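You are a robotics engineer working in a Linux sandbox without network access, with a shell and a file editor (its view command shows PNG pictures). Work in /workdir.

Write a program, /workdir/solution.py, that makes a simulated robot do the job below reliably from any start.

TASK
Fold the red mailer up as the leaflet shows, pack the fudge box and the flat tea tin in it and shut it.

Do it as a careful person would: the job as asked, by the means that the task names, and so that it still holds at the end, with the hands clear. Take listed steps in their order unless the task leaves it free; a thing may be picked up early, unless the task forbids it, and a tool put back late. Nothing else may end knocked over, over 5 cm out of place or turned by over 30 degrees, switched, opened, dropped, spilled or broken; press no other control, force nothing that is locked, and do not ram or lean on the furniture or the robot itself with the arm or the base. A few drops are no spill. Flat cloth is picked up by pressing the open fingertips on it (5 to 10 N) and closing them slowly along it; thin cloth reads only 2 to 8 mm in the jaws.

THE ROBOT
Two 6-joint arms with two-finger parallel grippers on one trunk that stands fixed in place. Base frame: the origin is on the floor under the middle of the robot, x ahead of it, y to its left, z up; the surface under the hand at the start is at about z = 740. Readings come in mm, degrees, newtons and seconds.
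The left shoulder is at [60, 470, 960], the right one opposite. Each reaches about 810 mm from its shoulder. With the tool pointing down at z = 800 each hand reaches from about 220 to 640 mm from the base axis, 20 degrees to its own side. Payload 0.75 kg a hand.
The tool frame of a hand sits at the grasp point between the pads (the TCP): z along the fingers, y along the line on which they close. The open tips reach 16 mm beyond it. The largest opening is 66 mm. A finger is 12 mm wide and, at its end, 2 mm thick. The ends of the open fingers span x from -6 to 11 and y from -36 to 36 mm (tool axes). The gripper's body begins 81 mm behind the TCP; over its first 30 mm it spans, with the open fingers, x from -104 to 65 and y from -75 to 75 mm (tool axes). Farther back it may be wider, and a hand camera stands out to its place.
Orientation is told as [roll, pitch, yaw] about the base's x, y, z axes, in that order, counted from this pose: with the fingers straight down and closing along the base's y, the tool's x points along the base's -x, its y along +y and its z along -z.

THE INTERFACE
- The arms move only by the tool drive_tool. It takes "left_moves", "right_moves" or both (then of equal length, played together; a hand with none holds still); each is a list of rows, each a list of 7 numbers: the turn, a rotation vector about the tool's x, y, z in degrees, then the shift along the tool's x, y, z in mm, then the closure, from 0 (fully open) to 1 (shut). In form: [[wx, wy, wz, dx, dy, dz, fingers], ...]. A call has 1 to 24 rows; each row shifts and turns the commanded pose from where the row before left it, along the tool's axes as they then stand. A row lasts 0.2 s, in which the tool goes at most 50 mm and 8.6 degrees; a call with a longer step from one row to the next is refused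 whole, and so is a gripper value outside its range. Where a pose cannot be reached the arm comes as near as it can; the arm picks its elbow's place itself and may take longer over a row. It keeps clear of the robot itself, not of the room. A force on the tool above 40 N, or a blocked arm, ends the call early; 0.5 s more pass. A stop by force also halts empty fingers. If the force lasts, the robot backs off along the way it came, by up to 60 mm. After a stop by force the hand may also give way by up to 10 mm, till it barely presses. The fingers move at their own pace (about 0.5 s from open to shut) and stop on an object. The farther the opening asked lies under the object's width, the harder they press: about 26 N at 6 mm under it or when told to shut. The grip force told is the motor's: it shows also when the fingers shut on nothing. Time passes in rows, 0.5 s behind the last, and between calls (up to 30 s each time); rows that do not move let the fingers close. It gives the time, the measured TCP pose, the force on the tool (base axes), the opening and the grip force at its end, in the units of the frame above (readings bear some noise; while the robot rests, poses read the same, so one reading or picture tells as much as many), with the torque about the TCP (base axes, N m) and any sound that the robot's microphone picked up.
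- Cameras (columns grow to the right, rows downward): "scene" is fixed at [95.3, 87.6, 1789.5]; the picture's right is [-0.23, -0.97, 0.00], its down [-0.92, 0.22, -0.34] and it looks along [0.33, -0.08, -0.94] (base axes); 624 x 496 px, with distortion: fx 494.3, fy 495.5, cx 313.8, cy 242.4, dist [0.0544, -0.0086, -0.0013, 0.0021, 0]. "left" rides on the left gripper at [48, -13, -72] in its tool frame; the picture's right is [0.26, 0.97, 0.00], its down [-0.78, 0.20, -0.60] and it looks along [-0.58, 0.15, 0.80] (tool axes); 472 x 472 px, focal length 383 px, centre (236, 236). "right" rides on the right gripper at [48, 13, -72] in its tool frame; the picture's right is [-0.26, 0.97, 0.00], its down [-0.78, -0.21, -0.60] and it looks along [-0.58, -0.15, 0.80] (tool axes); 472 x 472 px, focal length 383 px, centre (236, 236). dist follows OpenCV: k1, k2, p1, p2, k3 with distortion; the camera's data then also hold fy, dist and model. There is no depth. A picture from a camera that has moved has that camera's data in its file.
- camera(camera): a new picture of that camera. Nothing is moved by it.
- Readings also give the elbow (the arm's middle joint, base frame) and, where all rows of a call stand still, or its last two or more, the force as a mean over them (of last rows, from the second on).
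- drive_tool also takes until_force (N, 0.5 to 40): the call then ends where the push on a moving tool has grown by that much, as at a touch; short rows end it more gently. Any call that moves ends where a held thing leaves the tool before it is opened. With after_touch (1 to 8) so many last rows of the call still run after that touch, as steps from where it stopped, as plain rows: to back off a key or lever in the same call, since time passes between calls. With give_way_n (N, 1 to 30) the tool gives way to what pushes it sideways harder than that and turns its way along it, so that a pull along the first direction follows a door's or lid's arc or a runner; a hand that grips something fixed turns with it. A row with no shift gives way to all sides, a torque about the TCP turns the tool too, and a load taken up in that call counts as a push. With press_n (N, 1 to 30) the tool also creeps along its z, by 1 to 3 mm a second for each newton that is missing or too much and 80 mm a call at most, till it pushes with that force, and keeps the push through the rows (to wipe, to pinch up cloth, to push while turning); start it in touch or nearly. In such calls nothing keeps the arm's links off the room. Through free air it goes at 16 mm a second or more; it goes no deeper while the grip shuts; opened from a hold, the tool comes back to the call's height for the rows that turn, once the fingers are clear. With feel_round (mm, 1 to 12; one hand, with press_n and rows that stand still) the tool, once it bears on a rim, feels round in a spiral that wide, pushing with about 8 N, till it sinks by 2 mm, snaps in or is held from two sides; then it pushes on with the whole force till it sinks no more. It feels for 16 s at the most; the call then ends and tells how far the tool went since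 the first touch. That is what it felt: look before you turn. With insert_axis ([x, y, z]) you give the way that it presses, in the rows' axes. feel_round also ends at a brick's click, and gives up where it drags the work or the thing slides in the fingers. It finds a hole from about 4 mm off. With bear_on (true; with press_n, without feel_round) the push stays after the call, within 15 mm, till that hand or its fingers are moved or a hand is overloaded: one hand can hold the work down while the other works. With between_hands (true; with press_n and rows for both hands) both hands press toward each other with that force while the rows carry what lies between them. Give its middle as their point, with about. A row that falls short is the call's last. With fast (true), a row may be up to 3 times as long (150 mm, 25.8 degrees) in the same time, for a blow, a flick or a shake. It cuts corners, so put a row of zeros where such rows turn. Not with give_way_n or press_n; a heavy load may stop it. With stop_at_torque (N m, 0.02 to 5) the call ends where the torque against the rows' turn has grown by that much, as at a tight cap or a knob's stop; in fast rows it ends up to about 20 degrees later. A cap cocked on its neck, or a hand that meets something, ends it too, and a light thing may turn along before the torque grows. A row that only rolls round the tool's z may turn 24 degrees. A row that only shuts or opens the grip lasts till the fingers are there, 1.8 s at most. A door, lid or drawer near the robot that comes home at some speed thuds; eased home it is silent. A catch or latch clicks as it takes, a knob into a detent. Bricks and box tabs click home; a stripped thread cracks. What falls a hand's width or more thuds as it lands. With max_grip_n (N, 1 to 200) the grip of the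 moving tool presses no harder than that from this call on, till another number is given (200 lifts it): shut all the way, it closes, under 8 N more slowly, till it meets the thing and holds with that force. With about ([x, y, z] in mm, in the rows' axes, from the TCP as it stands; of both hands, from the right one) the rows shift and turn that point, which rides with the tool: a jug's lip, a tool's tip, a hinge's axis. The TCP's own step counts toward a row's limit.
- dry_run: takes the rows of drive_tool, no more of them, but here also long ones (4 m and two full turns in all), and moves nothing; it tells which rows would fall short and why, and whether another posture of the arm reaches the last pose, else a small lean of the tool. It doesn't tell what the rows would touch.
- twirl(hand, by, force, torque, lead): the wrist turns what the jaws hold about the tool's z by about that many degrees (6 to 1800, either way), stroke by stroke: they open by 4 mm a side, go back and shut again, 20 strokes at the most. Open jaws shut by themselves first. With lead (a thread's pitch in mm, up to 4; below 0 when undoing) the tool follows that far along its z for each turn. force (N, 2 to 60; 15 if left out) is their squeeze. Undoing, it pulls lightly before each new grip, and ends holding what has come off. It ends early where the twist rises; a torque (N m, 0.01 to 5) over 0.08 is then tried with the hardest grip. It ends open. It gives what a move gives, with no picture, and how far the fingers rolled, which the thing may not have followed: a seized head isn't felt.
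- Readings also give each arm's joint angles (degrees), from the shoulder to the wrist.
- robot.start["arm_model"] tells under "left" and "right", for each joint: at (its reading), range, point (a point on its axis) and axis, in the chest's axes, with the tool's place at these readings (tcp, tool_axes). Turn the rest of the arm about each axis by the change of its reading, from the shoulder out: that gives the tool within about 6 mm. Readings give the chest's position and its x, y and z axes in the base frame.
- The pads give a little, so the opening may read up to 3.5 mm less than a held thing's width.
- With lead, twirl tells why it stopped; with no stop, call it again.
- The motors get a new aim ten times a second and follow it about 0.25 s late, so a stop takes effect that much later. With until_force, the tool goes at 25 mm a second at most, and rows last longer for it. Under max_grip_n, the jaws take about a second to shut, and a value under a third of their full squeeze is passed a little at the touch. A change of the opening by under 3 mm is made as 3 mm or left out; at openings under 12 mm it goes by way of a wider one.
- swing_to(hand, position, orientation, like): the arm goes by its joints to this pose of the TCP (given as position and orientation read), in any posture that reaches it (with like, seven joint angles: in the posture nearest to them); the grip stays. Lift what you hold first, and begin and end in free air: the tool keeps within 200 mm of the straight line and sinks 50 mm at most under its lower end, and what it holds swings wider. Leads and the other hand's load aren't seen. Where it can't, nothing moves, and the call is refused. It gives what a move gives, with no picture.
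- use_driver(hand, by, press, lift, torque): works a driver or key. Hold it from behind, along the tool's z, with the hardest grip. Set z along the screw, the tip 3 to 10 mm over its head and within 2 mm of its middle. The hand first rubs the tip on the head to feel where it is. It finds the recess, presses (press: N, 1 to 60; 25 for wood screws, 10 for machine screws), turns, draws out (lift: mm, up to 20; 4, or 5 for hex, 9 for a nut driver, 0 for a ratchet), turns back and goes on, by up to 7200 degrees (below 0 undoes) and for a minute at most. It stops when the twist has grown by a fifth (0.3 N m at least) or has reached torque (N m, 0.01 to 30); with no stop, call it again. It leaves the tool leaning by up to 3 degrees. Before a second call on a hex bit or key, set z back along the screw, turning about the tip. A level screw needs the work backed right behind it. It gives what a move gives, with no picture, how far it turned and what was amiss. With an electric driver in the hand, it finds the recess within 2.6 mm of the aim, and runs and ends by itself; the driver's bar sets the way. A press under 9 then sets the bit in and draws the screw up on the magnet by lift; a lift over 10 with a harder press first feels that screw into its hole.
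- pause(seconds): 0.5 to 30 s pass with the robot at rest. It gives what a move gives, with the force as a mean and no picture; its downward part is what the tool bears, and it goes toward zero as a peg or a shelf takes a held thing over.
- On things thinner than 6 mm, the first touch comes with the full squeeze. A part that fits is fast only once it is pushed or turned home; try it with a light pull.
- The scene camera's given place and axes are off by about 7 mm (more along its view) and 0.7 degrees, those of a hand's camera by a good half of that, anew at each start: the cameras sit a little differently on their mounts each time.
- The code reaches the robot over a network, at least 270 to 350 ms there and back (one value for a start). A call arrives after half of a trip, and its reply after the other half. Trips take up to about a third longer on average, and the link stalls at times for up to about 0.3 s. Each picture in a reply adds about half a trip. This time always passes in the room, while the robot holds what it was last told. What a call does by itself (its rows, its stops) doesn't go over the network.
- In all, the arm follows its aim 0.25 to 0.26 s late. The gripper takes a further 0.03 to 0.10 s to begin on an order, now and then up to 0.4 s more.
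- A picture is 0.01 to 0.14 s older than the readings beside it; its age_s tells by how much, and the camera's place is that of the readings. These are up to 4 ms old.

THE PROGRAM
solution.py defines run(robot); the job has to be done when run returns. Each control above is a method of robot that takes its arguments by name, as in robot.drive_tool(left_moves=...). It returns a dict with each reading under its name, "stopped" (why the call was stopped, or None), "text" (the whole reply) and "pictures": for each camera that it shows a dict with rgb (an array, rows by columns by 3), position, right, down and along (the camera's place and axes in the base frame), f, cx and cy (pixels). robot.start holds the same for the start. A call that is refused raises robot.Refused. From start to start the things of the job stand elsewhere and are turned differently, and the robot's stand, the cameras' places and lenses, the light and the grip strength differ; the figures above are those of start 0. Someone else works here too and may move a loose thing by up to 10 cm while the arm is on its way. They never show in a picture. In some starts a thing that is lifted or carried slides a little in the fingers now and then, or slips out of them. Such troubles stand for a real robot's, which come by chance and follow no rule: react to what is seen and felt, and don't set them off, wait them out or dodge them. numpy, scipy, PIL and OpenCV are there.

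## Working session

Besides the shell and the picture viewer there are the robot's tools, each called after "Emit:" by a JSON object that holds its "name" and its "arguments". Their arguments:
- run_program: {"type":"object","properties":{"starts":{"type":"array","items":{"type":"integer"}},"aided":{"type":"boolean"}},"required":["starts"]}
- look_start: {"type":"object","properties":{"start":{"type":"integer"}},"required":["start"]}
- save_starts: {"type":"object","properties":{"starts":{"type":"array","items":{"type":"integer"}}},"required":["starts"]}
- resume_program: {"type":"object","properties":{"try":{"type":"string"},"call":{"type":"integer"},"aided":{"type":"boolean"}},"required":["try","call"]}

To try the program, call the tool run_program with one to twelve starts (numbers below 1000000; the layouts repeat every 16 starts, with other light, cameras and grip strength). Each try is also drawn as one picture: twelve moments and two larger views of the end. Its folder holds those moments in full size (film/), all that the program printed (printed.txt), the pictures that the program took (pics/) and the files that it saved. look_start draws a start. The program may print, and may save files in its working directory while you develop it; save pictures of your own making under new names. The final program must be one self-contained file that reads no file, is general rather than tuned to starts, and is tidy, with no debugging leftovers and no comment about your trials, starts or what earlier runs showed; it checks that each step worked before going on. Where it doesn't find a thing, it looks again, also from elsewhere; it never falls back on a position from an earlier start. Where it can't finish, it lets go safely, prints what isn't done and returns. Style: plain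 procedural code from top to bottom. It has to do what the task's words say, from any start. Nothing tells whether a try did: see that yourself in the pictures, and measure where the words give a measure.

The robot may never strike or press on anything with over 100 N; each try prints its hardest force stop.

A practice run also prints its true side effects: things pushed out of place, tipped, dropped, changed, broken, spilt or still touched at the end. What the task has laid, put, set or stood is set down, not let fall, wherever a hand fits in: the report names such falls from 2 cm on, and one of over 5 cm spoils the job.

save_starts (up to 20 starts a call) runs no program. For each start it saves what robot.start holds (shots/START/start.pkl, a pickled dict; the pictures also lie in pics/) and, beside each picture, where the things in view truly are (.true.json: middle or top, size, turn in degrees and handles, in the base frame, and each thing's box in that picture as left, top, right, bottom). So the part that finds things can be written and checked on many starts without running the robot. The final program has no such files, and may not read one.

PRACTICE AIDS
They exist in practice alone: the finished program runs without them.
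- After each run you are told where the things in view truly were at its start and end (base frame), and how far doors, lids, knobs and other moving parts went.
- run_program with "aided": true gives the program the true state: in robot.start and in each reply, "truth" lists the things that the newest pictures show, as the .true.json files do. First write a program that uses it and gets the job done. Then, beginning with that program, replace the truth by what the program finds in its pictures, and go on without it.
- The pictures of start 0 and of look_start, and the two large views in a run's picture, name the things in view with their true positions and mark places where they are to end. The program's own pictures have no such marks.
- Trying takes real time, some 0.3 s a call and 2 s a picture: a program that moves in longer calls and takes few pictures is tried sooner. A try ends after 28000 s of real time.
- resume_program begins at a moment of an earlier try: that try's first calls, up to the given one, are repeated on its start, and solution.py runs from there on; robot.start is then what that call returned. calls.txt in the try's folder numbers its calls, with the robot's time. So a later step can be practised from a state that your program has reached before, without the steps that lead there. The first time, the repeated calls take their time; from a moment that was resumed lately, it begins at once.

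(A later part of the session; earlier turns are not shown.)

```bash
cd /workdir; cat src/45_place.py src/50_walls.py src/55_ears.py src/60_rolls.py
```

```text
# ---------------------------------------------------------------- bringing the mailer into place

BLANK_PLACE = np.array([333.0, 10, -77])
TRAY_PLACE = np.array([380.0, 0, -90])
BLANK_MIDDLE = np.array([0.0, 40, CARD])
PRESS_SPOTS = np.array([(s * x, y, CARD) for s in (1, -1) for x, y in (
    (118, 15), (65, -28), (35, -80), (65, 80), (55, 135), (20, 150), (55, 180), (20, 15))])


def shove_routes(spots, goal):
    """The ways of two fingertips that first shift the blank and then turn it about its middle."""
    box, middle = STATE["box"], to_room(BLANK_MIDDLE, goal)
    change = wrap(goal[2] - box[2])
    poses = [(to_room(BLANK_MIDDLE), box[2])] + [(middle, box[2] + k * change) for k in np.linspace(0, 1, int(abs(change) / 6) + 2)]
    return {hand: np.array([centre + rot_z(yaw) @ (point - BLANK_MIDDLE) for centre, yaw in poses]) for hand, point in spots.items()}


def shove_merit(spots, goal):
    """How well two fingertips keep apart, within easy reach, and clear of the robot's platform and the leaflet."""
    routes = shove_routes(spots, goal)
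    both = np.vstack(list(routes.values()))
    reach = max(np.linalg.norm((points - shoulder(hand))[:, :2], axis=1).max() for hand, points in routes.items())
    return min((routes["left"] - routes["right"])[:, 1].min() - 90, 4 * (both[:, 0].min() - 250), 4 * (485 - both[:, 0].max()),
               3 * (610 - reach))


def drag(robot, paths):
    """Follows paths bit by bit; a fingertip that is pushed ahead digs in, so it presses less as its load grows."""
    eased = {hand: 0.0 for hand in paths}
    for first in range(0, len(paths["left"]), 2):
        for hand in paths:
            eased[hand] = np.clip(eased[hand] + 0.25 * (np.linalg.norm(force_on(hand)) - 19), 0, 8)
        follow(robot, {hand: [(q, gap, push + eased[hand] * UP) for q, gap, push in path[first:first + 2]]
                       for hand, path in paths.items()}, rest=0)
        say(f"drag {eased['left']:.1f} {eased['right']:.1f}", SIDE)


def shove(robot, goal):
    """Presses two fingertips on the flat card and slides it to a new place and turn."""
    spots = max(({"left": a, "right": b} for a in PRESS_SPOTS for b in PRESS_SPOTS), key=lambda pair: shove_merit(pair, goal))
    routes, before = {}, STATE["box"]
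    for hand, points in shove_routes(spots, goal).items():
        axes = frame([-0.1, -0.45 * SIDE[hand], -1], [-1, 0, 0])
        drags = np.diff(points, axis=0, prepend=points[:1])
        routes[hand] = [station(point, axes, leading_corner(axes), 0.0, 5 * drag / (np.linalg.norm(drag) + 2) - 8 * UP)
                        for point, drag in zip(points, drags)]
        travel(robot, hand, shifted(routes[hand][0], 80 * UP))
    move(robot, {hand: [shifted(routes[hand][0], 12 * UP)] for hand in SIDE}, step=15, rest=0)
    move(robot, {hand: [shifted(routes[hand][0]), routes[hand][0]] for hand in SIDE}, step=4)
    survey(robot, [])
    if lies_at(before, [14, 14, 8]):
        drag(robot, plan(routes, step=10))
        STATE["box"] = goal
    say("shoved", SIDE)
    lift_off(robot, SIDE, 80)
    watch(robot, SIDE)


def carried(goal, box):
    """A station as it would be with the mailer at another place and turn."""
    return dict(goal, point=to_room(to_box(goal["point"]), box), axes=rot_z(box[2] - STATE["box"][2]) @ goal["axes"])


def carry(robot, goal):
    """Takes the mailer by its front wall and slides it to a new place and turn."""
    hand = "left" if STATE["box"][1] > 30 else "right"
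    pivot, up, _ = crease("front", STATE["folds"])
    grip = spot(pivot + own(hand, [32, 0, 0]) + 41 * up, leaning(hand, 12, -40, 180), gap=26.0)
    travel(robot, hand, shifted(grip, 70 * UP))
    move(robot, {hand: [grip, dict(grip, gap=0.0)]}, step=7, rest=3)
    say("grip", hand)
    check_grip(hand, "front wall")
    grip = carried(grip, goal)
    move(robot, {hand: [dict(grip, gap=0.0)]}, step=8, swing=3, rest=2)
    STATE["box"] = goal
    move(robot, {hand: [grip, shifted(grip, 70 * UP)]}, step=8, rest=0)
    say("carried", hand)
    watch(robot, SIDE)


def bring_to(robot, place, within):
    for _ in range(8):
        if lies_at(place, within):
            return
        change = wrap(place[2] - STATE["box"][2])
        yaw = STATE["box"][2] + change / np.ceil(abs(change) / 80 + 0.01)
        if STATE["folds"]["front"] > 50:
            carry(robot, place)
        else:
            shove(robot, np.r_[(to_room(BLANK_MIDDLE, place) - rot_z(yaw) @ BLANK_MIDDLE)[:2], wrap(yaw)])
    raise Failed("the mailer cannot be slid into place")


def place_tray(robot):
    bring_to(robot, TRAY_PLACE, [12, 17, 4])


# ---------------------------------------------------------------- front and back wall

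# For wall angles of 0, 30, 60, 90, 120, 140 and 160: the ear's angle, and the fingers' slant within the ear's plane.
WALL_ANGLES = [0, 30, 60, 90, 120, 140, 160]
EAR_GRIPS = {"front": ([45, 40, 25, 0, -12, -24, -34], [0, 15, 32, 45, 45, 42, 37], -1, [0, 0, 0, 90, 50, -50]),
             "back": ([45, 40, 25, 0, -20, -30, -35], [0, 15, 28, 30, 30, 28, 24], 1, [0, 0, 0, -110, -50, 150])}


def ear_grip(wall, angle, ear=None, gap=None, down=0.0):
    """The right hand on a wall's right ear, close to the ear's crease."""
    ears, slants, flip, _ = EAR_GRIPS[wall]
    slant, name = np.interp(angle, WALL_ANGLES, slants), f"right {wall} ear"
    folds = {wall: angle, name: np.interp(angle, WALL_ANGLES, ears) if ear is None else ear}
    (pivot, up, _), out = crease(wall, folds), crease(name, folds)[1]
    axes = tool(-out * cos(slant) - up * sin(slant), flip * (out * sin(slant) - up * cos(slant)))
    return spot(pivot + [85, 0, 0] + 42 * up + 11 * out, axes, gap=gap, push=-down * UP)


def raise_wall(robot, wall, top=150.0):
    """Takes a wall by its ear and bends it far enough over that it springs back to about upright."""
    name, folds = f"right {wall} ear", STATE["folds"]
    bring_to(robot, BLANK_PLACE, [8, 14, 6])
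    hold_down(robot, "left", [25, -4, CARD], (22, -2, 180))
    say("hold", "left")
    check_hold(robot, "left")
    if folds[wall] < 25 and folds[name] < 30:
        prise_up(robot, "right", name, 46.8, 67 * PANELS[wall][1] + [0, 3, 0], [0, -1, 0], 12)
        folds[name] = 45.0
        lift_off(robot, ["right"], 50)
        check_hold(robot, "left", name)
        if folds[name] < 25:
            raise Failed(f"the {name} has not come up")
    start, middle = max(folds[wall], 0.0), max(folds[wall], 60.0)
    grip = ear_grip(wall, start, folds[name], 17.0)
    travel(robot, "right", shifted(grip, 50 * UP, 55), EAR_GRIPS[wall][3])
    move(robot, {"right": [shifted(grip, back=55)]}, step=12, rest=0)
    move(robot, {"right": [grip]}, step=6)
    say("around", "right")
    move(robot, {"right": [dict(grip, gap=0.0)]}, step=2, rest=3)
    say(f"grip {opening('right')}", "right")
    check_grip("right", name)
    move(robot, {"right": [ear_grip(wall, a, down=a / 12) for a in np.linspace(start, middle, 11)[1:]]}, step=5)
    folds.update({wall: 60, name: 25})
    say("60", "right")
    lift_off(robot, ["left"], 14)
    move(robot, {"left": [shifted(here("left"), by) for by in ([-25, 0, 66], [-170, 0, 116])]}, step=20)
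    move(robot, {"right": [ear_grip(wall, a, down=np.interp(a, [120, top], [5, 10])) for a in np.linspace(middle, top, 16)[1:]]},
         step=5, rest=3)
    dwell(robot, 12)
    folds.update({wall: top, name: -25})
    say("over", "right")
    move(robot, {"right": [ear_grip(wall, a, down=4) for a in np.linspace(top, 98, 8)[1:]]}, step=6)
    folds.update({wall: 85, name: 3})
    say("back", "right")
    grip = ear_grip(wall, 90, gap=24.0)
    move(robot, {"right": [grip, shifted(grip, back=70)]}, step=8, rest=0)
    move(robot, {"right": [shifted(grip, [40, 0, 70], 70)]}, step=15, rest=0)
    watch(robot, SIDE, wall, name)
    return folds[wall] > 81


# ---------------------------------------------------------------- ears

# Rows of an ear's angle and the tool's lean at it.
EAR_LEANS = {"front": [(-30, 50, -6, 35), (30, 50, -12, 35), (75, 50, -9, 46), (120, 49, -1, 62), (158, 49, 7, 77)],
             "back": [(-30, 48, 30, 146), (30, 46, 19, 128), (75, 46, 4, 110), (120, 47, -8, 93), (158, 48, -18, 77)]}


def lean_at(table, angle):
    columns = np.array(table, float).T
    return [np.interp(angle, columns[0], column) for column in columns[1:]]


def ear_push(hand, wall, angle, force=0.0):
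    """The shut fingertips low on the outside of an ear, where they cannot bend its wall back."""
    name = f"{hand} {wall} ear"
    _, out, face = crease(name, {wall: 90, name: angle})
    axes = leaning(hand, *lean_at(EAR_LEANS[wall], angle))
    clear = CARD / 2 + np.abs(along_box(face) @ axes) @ [5, 1.5, 0]
    point = own(hand, [85, 52.5 * PANELS[wall][1][1], np.interp(angle, [30, 158], [14, 9.5])]) + 36 * out - clear * face
    return spot(point, axes, gap=0.0, push=force * face)


def fold_ear(robot, hand, wall, top=158.0):
    """Pushes an ear round until it nearly lies along its wall, so that it springs back to about square."""
    name = f"{hand} {wall} ear"
    start = ear_push(hand, wall, -30)
    travel(robot, hand, shifted(start, 20 * UP, 70), [0, 0, 0, -90, -50, -40])
    move(robot, {hand: [start]}, step=10, rest=0)
    STATE["folds"][name] = top
    move(robot, {hand: [ear_push(hand, wall, a, np.interp(a, [0, 90], [0, 3])) for a in np.linspace(-30, top, 21)[1:]]},
         step=7, rest=2)
    say(f"{wall} {top}", hand)
    back = [ear_push(hand, wall, a) for a in np.linspace(top, 72, 8)[1:]]
    STATE["folds"][name] = 87.0
    move(robot, {hand: back + [shifted(back[-1], back=90)]}, step=12, swing=8, rest=0)


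def fold_ears(robot, hand):
    names = {wall: f"{hand} {wall} ear" for wall in ("front", "back")}
    place_tray(robot)
    hold_down(robot, OTHER[hand], [30, -6, CARD], (16, -30, 90))
    say("hold", OTHER[hand])
    check_hold(robot, OTHER[hand])
    for wall, name in names.items():
        if STATE["folds"][name] < 72:
            fold_ear(robot, hand, wall)
    lift_off(robot, [OTHER[hand]], 90)
    watch(robot, SIDE, *names.values())
    return all(STATE["folds"][name] >= 72 for name in names.values())


# ---------------------------------------------------------------- the double side walls

def side_parts(hand):
    return [f"{hand} {part}" for part in ("outer", "top", "inner")]


def on_inner_wall(hand, outer, inner, radius):
    """A point on the outside of an inner wall, and the way that the wall folds there."""
    name = f"{hand} inner"
    pivot, way, face = crease(name, {**bent(name, inner), f"{hand} outer": outer})
    return pivot + radius * way - face * CARD / 2, face


def lift_side(robot, hand):
    """Prises an inner wall off the table and, by its root, stands the outer wall up."""
    name, folds = f"{hand} inner", STATE["folds"]
    for tries in range(4):
        if sum(folds[part] for part in side_parts(hand)) > 25:
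            break
        if tries == 3:
            raise Failed(f"the {name} wall does not come up")
        prise_up(robot, hand, name, 55.7, [0, -30, 0], [0, 1, 0], 9)
        folds.update(zip(side_parts(hand), (5, 20, 20)))
        say("prised", hand)
        lift_off(robot, [hand], 50)
        check_hold(robot, OTHER[hand], *side_parts(hand))
        say("seen")
    axes, route = leaning(hand, 50, -5, 45), []
    for outer, inner in zip(np.linspace(8, 83, 10), np.linspace(46, 52, 10)):
        point, face = on_inner_wall(hand, outer, inner, 12)
        route.append(spot(point + [0, -10, 0], axes, leading_corner(axes, face), 0.0, face * outer / 30))
    travel(robot, hand, shifted(route[0], own(hand, [60, 0, 30]), 30), [0, 0, 0, -90, -50, -40])
    move(robot, {hand: [shifted(route[0], own(hand, [50, 0, -4])), shifted(route[0])] + route[1:]}, step=7)
    say("lifted", hand)
    folds.update({f"{hand} outer": 40, f"{hand} top": 33, name: 4})
    move(robot, {hand: [shifted(goal) for goal in route[:2:-1]] + [shifted(route[3], back=70)]}, step=10)


def grip_front(robot, hand):
    """Holds the mailer down by its front wall, with the wall upright."""
    axes = leaning(hand, 24, 0, 180)
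    pivot, up, _ = crease("front", STATE["folds"])
    grip = spot(pivot + own(hand, [42, 0, 0]) + 40 * up, axes, gap=36.0)
    travel(robot, hand, shifted(grip, 70 * UP))
    STATE["folds"]["front"] = 90.0
    upright = spot(pivot + own(hand, [42, 0, 40]), axes, gap=0.0)
    move(robot, {hand: [grip, upright]}, step=7, rest=3)
    check_grip(hand, "front wall")
    move(robot, {hand: [dict(upright, push=-10 * UP)]})


def straighten_back(robot, hand):
    """Draws the back wall upright by a folded ear, so that an inner wall can pass it."""
    name, route = f"{hand} back ear", []
    for angle in (STATE["folds"]["back"], 93):
        folds = {"back": angle, name: 88}
        (pivot, up, _), out = crease("back", folds), crease(name, folds)[1]
        route.append(spot(pivot + own(hand, [85, 0, 0]) + 30 * up + 34 * out, leaning(hand, angle - 60, -88, 90), gap=0.0))
    travel(robot, hand, shifted(route[0], back=70, gap=30.0))
    move(robot, {hand: [dict(route[0], gap=30.0), route[0]]}, step=7, rest=3)
    check_grip(hand, name)
    STATE["folds"]["back"] = 93.0
    move(robot, {hand: [route[1], dict(route[1], push=-10 * UP)]}, step=4, swing=4)
    say("straight", hand)
    let_go(robot, hand)
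    STATE["folds"]["back"] = 85.0
    watch(robot, SIDE, "back")


# The way of the inner fingertip over a side wall. Columns: its distance from the mailer's middle and its height, the
# tool's lean outward and to the front, the push inward and downward, and the opening. Bearing close to the crease, the
# fingertip draws the narrow wall top along, which would else leave the whole fold to the inner wall's crease.
ROLL_WAY = [(160, 52, 15, 8, 0, 0, 17.5), (136, 53, 15, 8, 1, 0, 17.5), (113.5, 66, 20, 5, 1, 0, 17.5),
            (97, 70.5, 24, 2, 1, 0, 17.5), (84, 71, 27, 1, 3, 1, 17.5), (77.5, 66.5, 27, 1, 4, 5, 17.5),
            (74.5, 60, 27, 1, 3, 6, 17.5), (74.5, 54, 27, 1, 1, 6, 17.5), (74.5, 47, 20, 4, 0, 6, 17.5),
            (69, 33, 8, 10, 0, 2, 23.0), (65, 16, 0, 16, 0, 0, 25.0), (84.5, 16, 0, 16, 0, 0, 0.0)]


def astride(hand, x, z, outward, frontward, inward, down, gap):
    lean = rot_x(frontward) @ rot_y(END[hand] * outward)
    axes = tool(lean @ -UP, lean @ [0, 1, 0])
    return spot(own(hand, [x, max(-6 - 0.35 * z, -24), z]), axes, finger_tip(axes, own(hand, [-1, 0, 0]), gap), gap,
                own(hand, [-inward, 0, -down]))


def pinch_side(robot, hand):
    """Wipes an inner wall down with the open jaws, pinches it against the outer one and lets go again."""
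    route = [astride(hand, *row) for row in ROLL_WAY]
    travel(robot, hand, shifted(route[0], back=40))
    move(robot, {hand: route[:2]}, step=8, rest=0)
    say("at", hand, route[0]["at"])
    for k, goal in enumerate(route[2:]):
        move(robot, {hand: [goal]}, step=4)
        say(f"roll {k + 2} gap {opening(hand)}", hand, goal["at"])
        if lag(hand)[2] > 18:
            move(robot, {hand: [shifted(here(hand)), shifted(route[4], 25 * UP, gap=30.0)]}, rest=0)
            raise Failed(f"the {hand} inner wall does not go down")
    squeeze(robot, hand, 0.0)
    say(f"shut {opening(hand)}", hand)
    limit_grip(robot, hand, 7)
    say(f"light {opening(hand)} {STATE['reply'][hand + '_grasp_force']}", hand)
    for z, down in ((14, 5), (11, 10), (9, 13)):
        move(robot, {hand: [astride(hand, 84.5, z, 0, 16, 0, down, 0.0)]}, step=1.5, rest=2)
        say(f"slide {opening(hand)} {STATE['reply'][hand + '_grasp_force']}", hand)
    limit_grip(robot, hand)
    move(robot, {hand: [astride(hand, 72, z, 0, 16, 0, 0, 26.0) for z in (15, 78)]}, step=8, rest=0)


def press_top(robot, hand):
    """Presses with the edge of the shut fingertips across a side wall's top, so that its tab goes home."""
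    top = spot(own(hand, [81, -6, 62]), leaning(hand, 18, -95, 55), gap=0.0)
    move(robot, {hand: [shifted(top, 20 * UP), shifted(top, 10 * UP)]}, step=8, swing=8, rest=0)
    say("above", hand)
    move(robot, {hand: [top, dict(top, push=-8 * UP)]}, step=4, rest=2)
    say("pressed", hand)
    move(robot, {hand: [shifted(top), shifted(top, 60 * UP)]}, step=10, rest=0)


def roll_side(robot, hand):
    """Stands a side wall up and rolls its inner wall in, until the tab clicks into its slot."""
    folds, holder, names = STATE["folds"], OTHER[hand], side_parts(hand)
    place_tray(robot)
    if folds["back"] < 84 and folds[f"{holder} outer"] < 20:
        straighten_back(robot, holder)
    grip_front(robot, holder)
    say("hold", holder)
    check_hold(robot, holder)
    if folds[names[0]] < 25:
        lift_side(robot, hand)
        check_hold(robot, holder, *names)
        if folds[names[0]] < 25:
            raise Failed(f"the {hand} side wall has not come up")
    clicks = STATE["clicks"]
    pinch_side(robot, hand)
    press_top(robot, hand)
    folds.update(zip(names, (90, 92, 88)), back=89)
    say("rolled", hand)
    let_go(robot, holder)
    watch(robot, SIDE, *names)
    if STATE["clicks"] == clicks or folds[names[0]] < 80:
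        return False
    held = {"front": 90.0, "back": 90.0, f"{hand} front ear": 90.0, f"{hand} back ear": 90.0, **dict(zip(names, (89.5, 93.0, 86.0)))}
    folds.update(held)
    STATE["locked"].update(held)
    return True
```

```bash
cd /workdir; cat src/65_items.py src/70_pack.py src/80_lid.py src/90_run.py
```

```text
# ---------------------------------------------------------------- finding the items

SIZES = {"fudge box": (100, 52, 17), "flat tea tin": (90, 54, 17)}
BOTTOMS = {"fudge box": CARD, "flat tea tin": CARD + 17}  # how high each lies in the mailer
WOOD, RED = (175, 135, 85), (95, 28, 24)


def shades(rgb):
    """Colours in a form to which the light only adds."""
    red, green, blue = np.moveaxis(np.log(np.float32(rgb) + 15), -1, 0)
    return np.stack([2 * (red - green), 3 * (blue - green), green], -1)


def item_look(name, u, v, ground):
    """The shades of an item's top, and of the ground around it, at places along and across it."""
    def within(length, width, middle=0):
        return (np.abs(u) < length / 2) & (np.abs(v - middle) < width / 2)

    rgb = np.full((*u.shape, 3), ground)
    if name == "fudge box":
        layers = [(within(100, 52), (210, 190, 155)), (within(93, 45), (125, 92, 62)), (within(89, 41), (210, 190, 155)),
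                  (within(78, 7, 7) | within(44, 5, -11), (172, 146, 114))]
    else:
        layers = [(within(90, 54), (55, 120, 58)), (np.hypot(u / 36.5, v / 20) < 1, (205, 200, 178))]
    for area, colour in layers:
        rgb[area] = colour
    return shades(rgb)


def detail(image, weight, cell):
    """An image without the slow changes that light and shadow make."""
    def blur(a):
        return cv2.blur(np.float32(a), (int(30 / cell) | 1,) * 2, borderType=cv2.BORDER_CONSTANT)

    return np.float32((image - blur(image * weight[..., None]) / (blur(weight)[..., None] + 1e-6)) * weight[..., None])


def match_item(picture, name, middle, reach, top, ground=WOOD, margin=8):
    """How like an item, with its top level at the height `top`, the best place within `reach` of `middle` is; and that place."""
    image, free = shades(picture["rgb"]), np.ones(picture["rgb"].shape[:2], np.float32)
    if picture["name"] in SIDE:
        free[STATE[picture["name"]]["fingers"]] = 0

    def seen(points):
        pixels = project(picture, np.insert(points, 2, top, axis=-1)).astype(np.float32)
        return [cv2.remap(each, pixels[..., 0], pixels[..., 1], cv2.INTER_LINEAR) for each in (image, free)]

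    def grid(x, y, cell):
        return np.stack(np.meshgrid(np.arange(-x, x + 1, cell), np.arange(-y, y + 1, cell)), -1)

    def likeness(place):
        there, weight = seen(places @ rot_z(place[2])[:2, :2].T + place[:2])
        a, b = detail(there, weight, 1.0), detail(wanted, weight, 1.0)
        return (a * b).sum() / np.sqrt((a * a).sum() * (b * b).sum() + 1e-9) * min(1, 2 * weight.mean())

    points = grid(reach[0] + 58, reach[1] + 58, 2.0) + middle[:2]
    view, found = detail(*seen(points), 2.0), []
    for yaw in range(0, 360, 8):
        u, v = np.moveaxis(grid(58, 58, 1.0) @ rot_z(yaw)[:2, :2], -1, 0)
        template = gaussian_filter(item_look(name, u, v, ground), (1, 1, 0))[::2, ::2]
        template = detail(template, np.ones(template.shape[:2]), 2.0)
        _, score, _, (column, row) = cv2.minMaxLoc(cv2.matchTemplate(view, template, cv2.TM_CCOEFF_NORMED))
        found.append((score, *points[row + 29, column + 29], yaw))
    places = grid(SIZES[name][0] // 2 + margin, SIZES[name][1] // 2 + margin, 1.0)
    wanted = gaussian_filter(item_look(name, places[..., 0], places[..., 1], ground), (1, 1, 0))
    starts = [np.add(place[1:], [0, 0, half]) for place in sorted(found)[-3:] for half in (0, 180)]
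    best = min((minimize(lambda place: -likeness(place), start, method="Nelder-Mead",
                         options=dict(initial_simplex=start + 3 * np.eye(4, 3), xatol=0.2, fatol=1)) for start in starts),
               key=lambda result: result.fun)
    return -best.fun, best.x


def find_item(picture, name, middle=(400, 0), reach=(260, 620), least=0.56):
    """The place and turn of an item on the table, or None."""
    likeness, place = match_item(picture, name, middle, reach, TABLE + SIZES[name][2])
    return place if likeness > least else None


def is_packed(robot, name):
    """Whether an item is seen to lie uppermost in the mailer, between its walls."""
    for camera in ("scene", *SIDE):
        picture = look(robot, camera)
        found = {each: match_item(picture, each, STATE["box"], (50, 50), TABLE + BOTTOMS[each] + SIZES[each][2], RED, 3)
                 for each in SIZES}
        likeness, place = found[name]
        if likeness > 0.64 and likeness == max(each[0] for each in found.values()):
            half = np.abs(rot_z(place[2] - STATE["box"][2])[:2, :2]) @ SIZES[name][:2] / 2
            return np.all(np.abs(to_box([*place[:2], TABLE])[:2]) + half < [83, 54])
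    return False


# ---------------------------------------------------------------- packing

GRIP_HEIGHT = 6.0
ASIDE = 385.0


def item_grip(hand, place, bottom=0.0, gap=None, slant=0.0):
    """The jaws across the width of an item that lies at (x, y, turn) in the room; the tool leans along its length."""
    axes = rot_z(place[2]) @ rot_x(slant) @ rot_z(-STATE["box"][2]) @ leaning(hand, 12, 0, 180)
    point = [*place[:2], TABLE + bottom + GRIP_HEIGHT] + rot_z(place[2]) @ own(hand, [4, 0, 0])
    return station(point, axes, gap=gap)


def ease(hand, goal):
    """How far, in mm or degrees, a hand at a station stays from the robot's platform and the ends of its joints."""
    p = goal["point"] - goal["axes"] @ goal["at"]
    q, corners = inverse(hand, p, goal["axes"]), p + HAND_CORNERS @ goal["axes"].T
    if q is None:
        return -np.inf
    return min(np.maximum(corners[:, 0] - 180, corners[:, 2] - 833).min(), (q - LIMITS[:, 0]).min(), (LIMITS[:, 1] - q).min())


def best_grip(hand, place):
    """Of the ways to take an item, one that is easy and needs little turning on the way to the mailer."""
    grips = [(item_grip(hand, place + [0, 0, half], gap=66.0, slant=slant),
              abs(slant) / 2 + abs(wrap(place[2] + half - TRAY_PLACE[2])) / 40) for half in (0, 180) for slant in (0, 12, -12)]
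    return max(grips, key=lambda grip: min(ease(hand, grip[0]), 12) - grip[1])[0]


def holds(hand, name):
    return STATE[hand]["gap"] == 0 and abs(opening(hand) - SIZES[name][1] + 1) < 3.5


def locate_item(robot, name):
    return search(robot, name, lambda picture: find_item(picture, name))


def look_closer(robot, hand, name, place, within):
    """The place of an item as the hand's camera sees it, if that is near where the hand went for it."""
    seen = find_item(look(robot, hand), name, place, (40, 40), 0.48)
    if seen is None or np.linalg.norm(seen[:2] - place[:2]) > within or abs(wrap(seen[2] - place[2], 180)) > within:
        raise Failed(f"the {name} is no longer where it was")
    return seen


def pick(robot, hand, name, place):
    """Looks at an item from close by, takes it and gives the station of the grip."""
    grip = best_grip(hand, place)
    travel(robot, hand, shifted(dict(grip, point=grip["point"] + 55 * grip["axes"][:, 0]), 120 * UP))
    place = look_closer(robot, hand, name, place, 25)
    grip = best_grip(hand, place)
    move(robot, {hand: [shifted(grip, 70 * UP), shifted(grip, 30 * UP)]}, step=15, swing=8)
    say("above", hand)
    look_closer(robot, hand, name, place, 12)
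    aim = dict(grip, point=grip["point"] - 0.8 * lag(hand) * [1, 1, 0])
    move(robot, {hand: [shifted(aim, 15 * UP), aim]}, step=5)
    say("around", hand)
    if lag(hand)[2] > 6:
        raise Failed(f"a finger has come down on the {name}")
    squeeze(robot, hand, 0.0)
    say(f"grip {opening(hand)}", hand)
    if not holds(hand, name):
        raise Failed(f"the {hand} hand has missed the {name}")
    return dict(grip, gap=0.0)


def set_down(robot, hand, goal):
    move(robot, {hand: [shifted(goal, 8 * UP), dict(goal, push=-2 * UP)]}, step=10, carrying=True)
    squeeze(robot, hand, 66.0)
    move(robot, {hand: [shifted(goal, gap=66.0), shifted(goal, 70 * UP, gap=66.0)]}, step=12, rest=0)


def in_the_way(name, place):
    return abs(place[1]) - np.abs([sin(place[2]), cos(place[2])]) @ SIZES[name][:2] / 2 < 285


def move_aside(robot, name):
    """Takes an item out to the side, just over the table, if it lies where the hands will work."""
    place = locate_item(robot, name)
    if not in_the_way(name, place):
        return True
    hand = "left" if place[1] > 0 else "right"
    grip = pick(robot, hand, name, place)
    point = np.array([np.clip(grip["point"][0], 330, 440), SIDE[hand] * ASIDE, grip["point"][2]])
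    swing = heading(point - shoulder(hand)) - heading(grip["point"] - shoulder(hand))
    move(robot, {hand: [shifted(grip, 8 * UP)]}, rest=0, carrying=True)
    set_down(robot, hand, dict(grip, point=point, axes=rot_z(swing) @ grip["axes"]))
    say("aside", hand)
    return not in_the_way(name, locate_item(robot, name))


def hold_tray(robot, hand):
    """Presses on a side wall's top, with the edge of the fingertips aslant so that it cannot wedge in a crease."""
    hold_down(robot, hand, [88, 0, 61.5], (40, -4, 220), [-2, 0, -12], [70, -25, 60])
    say("hold", hand)
    check_hold(robot, hand)


def put_in(robot, hand, name):
    """Comes in over the front wall, so that the hand's body presses the lid back, and sets the item down."""
    bottom = BOTTOMS[name]
    goal = shifted(item_grip(hand, STATE["box"], bottom), [0, 1.5, 0])
    front = shifted(goal, [0, -45, 84 - bottom])
    move(robot, {hand: [shifted(front, own(hand, [170, 0, 6])), front]}, step=20, swing=8, carrying=True)
    say("front", hand)
    STATE["folds"]["lid"] = -30.0
    move(robot, {hand: [shifted(goal, [0, -25, 70 - bottom]), shifted(goal, [0, 0, 68 - bottom])]}, step=8, carrying=True)
    say("over", hand)
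    move(robot, {hand: [shifted(goal, 12 * UP)]}, step=7, carrying=True)
    say("low", hand)
    move(robot, {hand: [dict(goal, push=-3 * UP)]}, step=3, carrying=True)
    say("down", hand)
    low_enough = lag(hand)[2] < 13
    if low_enough:
        squeeze(robot, hand, SIZES[name][1] + 6)
        say("open", hand)
    move(robot, {hand: [shifted(goal), shifted(goal, [0, 0, 68 - bottom]), front]}, step=8, rest=0)
    STATE["folds"]["lid"] = -4.0
    if not low_enough:
        raise Failed(f"the {name} does not go down into the mailer")


def pack(robot, name):
    place_tray(robot)
    if is_packed(robot, name):
        return True
    place = locate_item(robot, name)
    if np.all(np.abs(to_box([*place[:2], TABLE])[:2]) < [120, 85]):
        raise Failed(f"the {name} lies askew in the mailer or against it")
    hand = "left" if place[1] > 0 else "right"
    hold_tray(robot, OTHER[hand])
    grip = pick(robot, hand, name, place)
    move(robot, {hand: [shifted(grip, 90 * UP)]}, step=12, rest=0, carrying=True)
    put_in(robot, hand, name)
    lift_off(robot, [OTHER[hand]])
    watch(robot, SIDE)
    return is_packed(robot, name)


# ---------------------------------------------------------------- the lid

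FROM_THE_SIDE = [0, 0, 0, -90, -50, 50]


def tuck_grip(hand, angle, lid=0.0, gap=None):
    """The jaws on the tuck flap's end, coming from the side."""
    pivot, way, _ = crease("tuck", {"back": 90, "lid": lid, "tuck": angle})
    inward = own(hand, [-1, 0, 0])
    return spot(pivot + own(hand, [52, 0, 0]) + 24 * way, tool(inward * cos(12) - way * sin(12), -way), gap=gap)


def grip_tuck(robot, hand):
    grip = tuck_grip(hand, STATE["folds"]["tuck"], STATE["folds"]["lid"], 36.0)
    travel(robot, hand, shifted(grip, back=70), FROM_THE_SIDE)
    move(robot, {hand: [grip]}, step=8)
    squeeze(robot, hand, 0.0)
    say(f"grip {opening(hand)}", hand)
    check_grip(hand, "tuck flap")


def crease_tuck(robot, hand, top=112.0):
    """Bends the tuck flap over, so that it springs back to about half way; a lid that hangs forward is first bent back."""
    folds = STATE["folds"]
    grip_tuck(robot, hand)
    if folds["lid"] > 15:
        way = np.r_[np.linspace(folds["lid"], -32, 15)[1:], np.linspace(-32, 0, 6)[1:]]
        move(robot, {hand: [tuck_grip(hand, folds["tuck"], lid) for lid in way]}, step=8, swing=7, rest=0)
        say("opened", hand)
    move(robot, {hand: [tuck_grip(hand, a) for a in np.linspace(folds["tuck"], top, 13)[1:]]}, swing=7, rest=2)
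    say("tuck", hand)
    folds.update(tuck=56.0, lid=-2.0)
    grip = tuck_grip(hand, 66, gap=24.0)
    move(robot, {hand: [tuck_grip(hand, a) for a in np.linspace(top, 66, 5)[1:]] + [grip]}, swing=7, rest=2)
    move(robot, {hand: [shifted(grip, back=70)]}, step=10, rest=0)
    say("free", hand)


def wing_grip(hand, angle, gap=None):
    pivot, out, _ = crease(f"{hand} wing", {"back": 90, f"{hand} wing": angle})
    return spot([*pivot[:2], 114] + 20 * out, leaning(hand, 62, -angle, -angle), gap=gap)


def crease_wing(robot, hand, top=88.0):
    """Twists a wing in the jaws, which breaks its crease without pushing the mailer about."""
    name = f"{hand} wing"
    grip = wing_grip(hand, STATE["folds"][name], 36.0)
    travel(robot, hand, shifted(grip, back=70), FROM_THE_SIDE)
    move(robot, {hand: [grip]}, step=8)
    squeeze(robot, hand, 0.0)
    say(f"grip {opening(hand)}", hand)
    check_grip(hand, name)
    move(robot, {hand: [wing_grip(hand, a) for a in np.linspace(STATE["folds"][name], top, 13)[1:]]}, swing=5, rest=2)
    say("wing", hand)
    STATE["folds"][name] = 44.0
    grip = wing_grip(hand, 45, 24.0)
    move(robot, {hand: [wing_grip(hand, a) for a in np.linspace(top, 45, 7)[1:]] + [grip]}, swing=5, rest=2)
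    move(robot, {hand: [shifted(grip, back=55)]}, step=8, rest=0)


# Rows of a wing's angle, the tool's lean at it and the opening.
WING_WAY = [(10, 54, 12, 24), (65, 54, 6, 36), (100, 54, 0, 36), (135, 54, 0, 32),
            (150, 54, 0, 20), (164, 54, 0, 11)]


def at_wing(hand, angle, force=0.0):
    """The front fingertip on the outside of a wing, low down, where it has little hold on the lid."""
    _, out, face = crease(f"{hand} wing", {"back": 90, f"{hand} wing": angle})
    *lean, gap = lean_at(WING_WAY, angle)
    axes = leaning(hand, *lean, 0)
    clear = CARD / 2 + np.abs(along_box(face) @ axes) @ [5, 1.5 * (angle < 90), 0]
    point = own(hand, [77.3, 52, 87]) + 27 * out - clear * face
    return spot(point, axes, finger_tip(axes, [0, -1, 0], gap), gap, force * face)


def pinch_wing(robot, hand):
    """Pushes a wing round and pinches it against the lid, so that it springs back to about square."""
    name = f"{hand} wing"
    start = at_wing(hand, 10)
    move(robot, {hand: [shifted(start, back=70), start]}, step=10, swing=8, rest=0)
    STATE["folds"][name] = 161.0
    move(robot, {hand: [at_wing(hand, a, np.interp(a, [30, 65, 110], [0, 3, 2])) for a in np.linspace(10, 135, 16)[1:]]}, step=7)
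    move(robot, {hand: [at_wing(hand, 150), at_wing(hand, 164)]}, step=4, rest=2)
    say(f"pinch {opening(hand)}", hand)
    back = [at_wing(hand, a) for a in (135, 115, 100)]
    STATE["folds"][name] = 88.0
    move(robot, {hand: back + [shifted(back[-1], own(hand, [14, 0, 0])), shifted(back[-1], own(hand, [14, 0, 0]), 80)]},
         step=10, rest=0)


def fold_flaps(robot, hand):
    """Folds the lid's wing at one end, and the tuck flap if that is still straight."""
    folds, name = STATE["folds"], f"{hand} wing"
    place_tray(robot)
    hold_tray(robot, OTHER[hand])
    if folds["tuck"] < 42:
        crease_tuck(robot, hand)
    if folds[name] < 30:
        crease_wing(robot, hand)
    else:
        travel(robot, hand, shifted(at_wing(hand, 10), back=70), FROM_THE_SIDE)
    if folds[name] < 82:
        pinch_wing(robot, hand)
    lift_off(robot, [OTHER[hand]])
    watch(robot, SIDE, "tuck", name)
    return folds["tuck"] >= 42 and folds[name] >= 82


# Rows of the lid's angle, the tuck flap's angle and the tool's lean to the front.
SHUTTING_WAY = [(0, 38, -10), (2, 62, -12), (10, 84, -12), (24, 98, -6), (38, 110, 0), (48, 117, 5), (56, 118, 9),
                (63, 115, 11), (69, 110, 12)]


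def over_lid(hand, lid, lean):
    turned = rot_x(lean) @ rot_y(END[hand] * np.interp(lid, [0, 50], [26, 10]))
    return tool(turned @ -UP, turned @ own(hand, [-1, 0, 0]))


def round_corner(hand, lid, tuck, lean):
    """The front fingertip on the tuck flap and, across the crease from it, the back one on the lid."""
    folds = {"back": 90, "lid": lid, "tuck": tuck}
    (pivot, way, face), lid_face = crease("tuck", folds), crease("lid", folds)[2]
    axes, front = over_lid(hand, lid, lean), 26 * way - face * CARD / 2
    gap = (front @ lid_face + CARD / 2) / (-lid_face @ [0, cos(lean), sin(lean)]) + np.interp(lid, [2, 24], [14, 0])
    return spot(pivot + own(hand, [14, 0, 0]) + front, axes, finger_tip(axes, [0, -1, 0], gap), gap,
                [0, np.interp(lid, [24, 48, 60, 69], [0, 4, 4, 1]), -np.interp(lid, [10, 30, 56, 69], [3, 6, 6, 3])])


def on_lid(hand, lid, radius, force):
    """The back one of the wide open fingers on the lid; the front one passes outside the front wall."""
    pivot, way, face = crease("lid", {"back": 90, "lid": lid})
    axes = over_lid(hand, lid, 12)
    point = pivot + own(hand, [14, 0, 0]) + radius * way - face * CARD / 2
    return spot(point, axes, finger_tip(axes, [0, 1, 0], 64), 64.0, force * face)


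def shut_lid(robot, hand):
    """Brings the lid down with the tuck flap bent in, so that the flap slips in behind the front wall."""
    folds = STATE["folds"]
    place_tray(robot)
    hold_tray(robot, OTHER[hand])
    if folds["lid"] > 15:
        crease_tuck(robot, hand)
        check_hold(robot, OTHER[hand], "lid", "tuck")
    route = [round_corner(hand, *row) for row in SHUTTING_WAY]
    travel(robot, hand, shifted(route[0], 30 * UP))
    for row, goal in zip(SHUTTING_WAY, route):
        folds.update(lid=row[0], tuck=row[1])
        move(robot, {hand: [goal]}, step=4)
        say(f"shut {row} {goal['gap']:.0f} {opening(hand)}", hand, goal["at"])
    for row in ((69, 55, 3), (80, 60, 4), (90, 64, 6)):
        folds.update(lid=row[0], tuck=90.0)
        goal = on_lid(hand, *row)
        move(robot, {hand: [goal]}, step=3)
        say(f"press {row}", hand, goal["at"])
    lift_off(robot, [hand], 110)
    lift_off(robot, [OTHER[hand]])
    watch(robot, SIDE, "lid", "tuck")
    return folds["lid"] > 84


# ---------------------------------------------------------------- the job

def withdraw(robot, hand):
    """Lets go of whatever a hand is at and takes it up and away; an item is set down at the side first."""
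    limit_grip(robot, hand)
    if any(holds(hand, name) for name in SIZES):
        goal = item_grip(hand, np.array([380, SIDE[hand] * ASIDE, TRAY_PLACE[2]]))
        move(robot, {hand: [dict(here(hand), point=true_point(hand) * [1, 1, 0] + (TABLE + 95) * UP)]}, step=10, rest=0)
        move(robot, {hand: [shifted(goal, 90 * UP)]}, step=15, rest=0)
        set_down(robot, hand, goal)
    elif true_point(hand)[2] < TABLE + 230:
        gripping = 1.0 < opening(hand) < 60 and STATE[hand]["gap"] < opening(hand)
        goal = dict(here(hand), gap=min(opening(hand) + 12, 66) if gripping else None)
        move(robot, {hand: [goal, shifted(goal, 30 * UP, 70)]}, step=8, rest=0)
    go_aloft(robot, hand)


def see_to(robot, what, step, *details):
    """Does a step, which tells whether it has worked; after trouble the hands draw back and all is looked at afresh."""
    trouble = None
    for _ in range(5):
        try:
            if trouble:
                for hand in SIDE:
                    withdraw(robot, hand)
                watch(robot, SIDE, *FOLDS)
            trouble = None
            if step(robot, *details):
                say("DONE " + what)
                return
        except Failed as failure:
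            trouble = str(failure)
        print(f"Not yet done: {what}" + (f", since {trouble}." if trouble else "."))
        say(f"AGAIN {what} {trouble}")
    raise Failed(what)


def fold_and_pack(robot):
    take_arms(robot)
    calibrate(robot)
    for name in SIZES:
        see_to(robot, f"moving the {name} aside", move_aside, name)
    watch(robot, SIDE)
    for wall in ("front", "back"):
        see_to(robot, f"standing the {wall} wall up", raise_wall, wall)
    for hand in ("right", "left"):
        see_to(robot, f"folding the {hand} ears in", fold_ears, hand)
    for hand in ("right", "left"):
        see_to(robot, f"rolling the {hand} side wall in", roll_side, hand)
    for name in SIZES:
        see_to(robot, f"packing the {name}", pack, name)
    for hand in ("right", "left"):
        see_to(robot, f"folding the lid's {hand} flaps", fold_flaps, hand)
    see_to(robot, "shutting the lid", shut_lid, "left")
```

```bash
cd /workdir; cat dev/harness.py; cat dev/p53.py | head -30
```

```text
import pickle, os, traceback
np.set_printoptions(linewidth=220, suppress=True, precision=1)
DEV = dict(n=0, truth=None, log=[], parts={})
SHORT = {'front wall':'F','back wall':'B','lid':'LID','tuck flap':'TUCK'}
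for _s in ('left','right'):
    for _a,_b in (('front ear','fe'),('back ear','be'),('outer wall','out'),('wall top','top'),('inner wall','in'),('lid wing','wing')): SHORT[_s+' '+_a]=_s[0].upper()+_b
def note_(*a):
    line=' '.join(map(str,a)); open('log.txt','a').write(line+'\n')
    if not DEV.get('quiet'): print(line)
class Spy:
    def __init__(s, r): s.r=r; s.start=r.start; s.Refused=r.Refused; DEV['truth']=r.start.get('truth')
    def __getattr__(s, name):
        def call(**k):
            r=getattr(s.r,name)(**k); DEV['n']+=1
            if r.get('truth') is not None: DEV['truth']=r['truth']; angles()
            if r.get('stopped'): note_('   !!',DEV['n'],r['stopped'][:150])
            odd={a:b for a,b in r.items() if not a.startswith(('left','right','chest')) and a not in('stopped','text','clock','truth','pictures','taken')}
            odd.pop('stops so far',0); odd={a:b for a,b in odd.items() if not a.startswith('stopped')}
            if odd: note_('   ##',DEV['n'],odd)
            return r
        return call
def angles():
    t=DEV['truth'] or []; o={SHORT[a['name'][11:]]:a['now'] for a in t if 'now' in a}
    for side,S in (('left','L'),('right','R')):
        w=[a for a in t if a['name'][11:]==side+' inner wall']
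        if w and S+'top' not in o and S+'out' in o and w[0].get('handles'):
            w=w[0]; d=np.array(w['handles'][0])-w['pivot']; out=np.cross(UP,w['axis']); tot=np.degrees(np.arctan2(d[2],d@out))%360
            o[S+'top']=wrap(tot-o[S+'out']-o[S+'in'])
    DEV['parts'].update(o)
    m=[(a['centre'],a['yaw'],a['tilt']) for a in t if a['name']=='red mailer']
    return ' '.join(f'{k}={v:.0f}' for k,v in sorted(o.items()) if abs(v)>=2 and not (k[1:] in ('in','out','top','be','fe') and DEV.get('terse') and abs(v-90)<7))+(' box %.0f %.0f %.0f yaw %.0f tilt %.0f'%(*m[0][0],m[0][1],m[0][2]) if m else '')
def say(tag='',hands=(),at=TIP):
    s=''
    for h in ([hands] if isinstance(hands,str) else hands):
        p,ax=wanted_pose(h); s+=f' {h[0]}:{to_box(true_point(h,at))} e{(true_point(h,at)-p-ax@at)@rot_z(STATE["box"][2])} F{np.round(force_on(h)@rot_z(STATE["box"][2]))}'
    line=f'[{DEV["n"]} {STATE["reply"].get("clock",0):.0f}s] {tag}{s} | {angles()}'
    open('log.txt','a').write(line+'\n'); pickle.dump((STATE,DEV['n'],DEV['truth'],DEV['parts']),open(f'{DEV["n"]}.ck','wb'))
    if not DEV.get('quiet'): print(line)
def snap(robot,cam,name):
    p=look(robot,cam); cv2.imwrite(f'{name}.png',p['rgb'][...,::-1]); pickle.dump((p,DEV['truth'],{k:v for k,v in STATE.items()}),open(name+'.pic','wb')); return p
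def checkpoint(name):
    print('CHECKPOINT',name,'call',DEV['n'],'clock',STATE['reply'].get('clock')); pickle.dump((STATE,DEV['n'],DEV['truth'],DEV['parts']),open(name+'.ck','wb'))
def restore(path):
    s,DEV['n'],DEV['truth'],*p=pickle.load(open('/workdir/runs/'+path+'.ck','rb')); STATE.update(s); DEV['parts'].update(*p); STATE['folds']=defaultdict(float,STATE.get('folds',{}))
def run(robot):
    try: main(Spy(robot))
    except Failed as e: print('FAILED',e)
    except Exception: print(traceback.format_exc()[-900:])
def bx(v): return rot_z(STATE['box'][2])@np.array(v,float)
def stn(p,ax,**k):
    if 'push' in k: k['push']=bx(k['push'])
    return station(to_room(p),ax,**k)
def goto(robot,h,p,ax,gap=0.0,at=TIP):
    swing_joints(robot,{h:[inverse(h,to_room(p)-ax@at,ax,STATE[h]['want'])]},gap=gap)
def hyst(robot,h):
    q0=STATE[h]['want'].copy(); out=[]
    for w in [1,.6,.2,-.2,-.5,-.8,-1.1,-1.4,-1.8,-1.2,-.6,0,.5,.8,1.1,1.4,1.8,-1,1,-1]:
        STATE[h]['way']=np.full(6,float(w)); send(robot,{h:[(*aim_for(h),1.0)]*2}); print(w,np.round((true_joints(h)-q0)/FRICTION,1))
    STATE[h]['way']=-np.ones(6)
PIV={'front wall':(0,-51.5),'back wall':(0,51.5),'left outer wall':(-88,0),'right outer wall':(88,0)}
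def tbox():
    t=DEV['truth'] or []; m=[a for a in t if a['name']=='red mailer']
    if not m: return None
    A=[(0,0)];B=[m[0]['centre'][:2]]
    for a in t:
        if a['name'][11:] in PIV: A.append(PIV[a['name'][11:]]); B.append(a['pivot'][:2])
    A=np.array(A,float);B=np.array(B,float)
    return fit(lambda b:(A@rot_z(b[2])[:2,:2].T+b[:2]-B).ravel(),[*m[0]['centre'][:2],m[0]['yaw']],[5,5,.5],[1],3)
def track():
    b=tbox()
    if b is None: return
    if 'gauge' not in STATE: STATE['gauge']=STATE['box']-b
    STATE['box']=b+STATE['gauge']
LONG={'F':'front','B':'back','LID':'lid','TUCK':'tuck'}
for _s in ('left','right'):
    for _a,_b in (('front ear','fe'),('back ear','be'),('outer','out'),('top','top'),('inner','in'),('wing','wing')): LONG[_s[0].upper()+_b]=_s+' '+_a
def seen(robot,**k):
    """truth stands in for vision; k = expected (for dry runs)"""
    angles(); track(); STATE['folds'].update({LONG[a]:b for a,b in DEV['parts'].items()})

def tpos(h,at=TIP):
    b=tbox()
    return to_box(true_point(h,at),b+STATE['gauge']) if b is not None else None
def stepwise(robot,routes,tag='',**k):
    for i in range(max(map(len,routes.values()))):
        move(robot,{h:[r[i]] for h,r in routes.items()},rest=0,**k)
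        s=''
        for h in SIDE:
            at=routes[h][i]['at'] if h in routes else TIP; p,ax=wanted_pose(h)
            s+=f' {h[0]}:{tpos(h,at)} e{(true_point(h,at)-p-ax@at)@rot_z(STATE["box"][2])} F{np.round(force_on(h)@rot_z(STATE["box"][2]))}'
        print(f'{tag}{i}{s} | {angles()}')

def true_item(name):
    t=[a for a in DEV['truth'] if a['name'].startswith(name)]
    if t: DEV['item'+name]=(t[0]['centre'],t[0]['yaw'],t[0]['tilt'])
    c,yaw,tilt=DEV['item'+name]; b=STATE['box']-STATE['gauge']
    return np.r_[to_room(to_box(c,b))[:2],yaw+STATE['gauge'][2]]
def items_said():
    b=STATE['box']-STATE['gauge']
    note_('   items',[(a['name'][:5],to_box(a['centre'],b).round(),round(wrap(a['yaw']-b[2],180)),a['tilt']) for a in DEV['truth'] if a['name'][0]=='f'])



DEBUG={}
def say_fit(**k): DEBUG.update(k)
def say_plain(*a): note_('   ..',*a)
_look,_measure,_match_item=look,measure,match_item
def look(robot,c):
    p=_look(robot,c); p['truth']=DEV['truth']; return p
def keep(pics,tag,extra=None,**more):
    """pictures with the truth that goes with them"""
    import copy
    tr={}; DEV['fresh']={}
    for p in pics:
        DEV['truth']=p.get('truth'); old=dict(DEV['parts']); DEV['parts'].clear(); angles(); DEV['fresh'].update(DEV['parts']); DEV['parts'].update({**old,**DEV['fresh']})
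        for a in DEV['truth'] or []: tr[a['name']]=a
    DEV['truth']=list(tr.values()); angles()
    pickle.dump(dict(pics=[dict({k:v for k,v in p.items() if k not in ('red','arm','card','truth')},rgb=cv2.imencode('.png',p['rgb'])[1]) for p in pics],truth=DEV['truth'],parts=dict(DEV['parts']),fresh=DEV['fresh'],tbox=tbox(),state=copy.deepcopy(STATE),tag=tag,extra=extra,**more),open(f'v{DEV["n"]:03d}.set','wb'))
def measure(pics,box,folds,names):
    keep(pics,'survey',names); b,f,a=_measure(pics,box,folds,names); t=tbox(); s=f'   ~~ {DEV["n"]} agree {a:.2f} box {b} '
    if t is not None:
        STATE.setdefault('gauge',b-t); s+=f'err {wrap(b-t-STATE["gauge"])} '
    s+=' '.join(f'{k}={f[LONG[k]]:.0f}'+(f'({DEV["fresh"][k]:.0f})' if k in DEV['fresh'] else '') for k in LONG if (LONG[k] in names and len(names)<9) or (abs(f[LONG[k]]-DEV['fresh'][k])>5 if k in DEV['fresh'] else abs(f[LONG[k]]-folds.get(LONG[k],0))>6))
    note_(s); return b,f,a
def match_item(p,name,middle,reach,top,*more):
    keep([p],'item',name,args=(middle,reach,top,*more)); sc,x=_match_item(p,name,middle,reach,top,*more)
    t=[a for a in DEV['truth'] if a['name']==name]
    note_(f'   ** {DEV["n"]} {name[:5]} {p["name"]} top {top} {sc:.2f} {x}',*([t[0]['centre'],t[0]['yaw']] if t else [])); return sc,x
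import re
def sub(f,a,b):
    s=open(f).read(); assert s.count(a)==1,(f,a,s.count(a)); open(f,'w').write(s.replace(a,b))
def cut(f,name):
    s=open(f).read(); m=re.search(r'^def '+name+r'\(.*?(?=^def |^[A-Z_]+ = |^# |\Z)',s,re.S|re.M); open(f,'w').write(s[:m.start()]+s[m.end():])
# core
cut('src/10_core.py','settle')
sub('src/10_core.py','''    STATE[hand].update(want=q, way=np.zeros(6), trim=np.zeros(6), push=np.zeros(3))
    p, axes = aim_for(hand)
    angles = Rotation.from_matrix(axes @ TOOL_DOWN).as_euler("xyz", degrees=True)
    STATE["reply"] = robot.swing_to(hand=hand, position=p.tolist(), orientation=angles.tolist(),
                                    like=np.insert(q, 2, 0).tolist())
''','''    before = dict(STATE[hand])
    STATE[hand].update(want=q, way=np.zeros(6), push=np.zeros(3))
    p, axes = aim_for(hand)
    angles = Rotation.from_matrix(axes @ TOOL_DOWN).as_euler("xyz", degrees=True)
    try:
        STATE["reply"] = robot.swing_to(hand=hand, position=p.tolist(), orientation=angles.tolist(),
                                        like=np.insert(q, 2, 0).tolist())
    except robot.Refused as refusal:
        STATE[hand] = before
        raise Failed(f"a swing was refused ({refusal})")
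''')
sub('src/10_core.py','way=np.zeros(6), trim=np.zeros(6), push','way=np.zeros(6), push')
sub('src/10_core.py',' + arm["trim"]','')
sub('src/10_core.py','''        STATE[hand]["trim"] = 0.5 * STATE[hand]["trim"]\n''','')
# survey
s=open('src/35_survey.py').read()
s+='''
```

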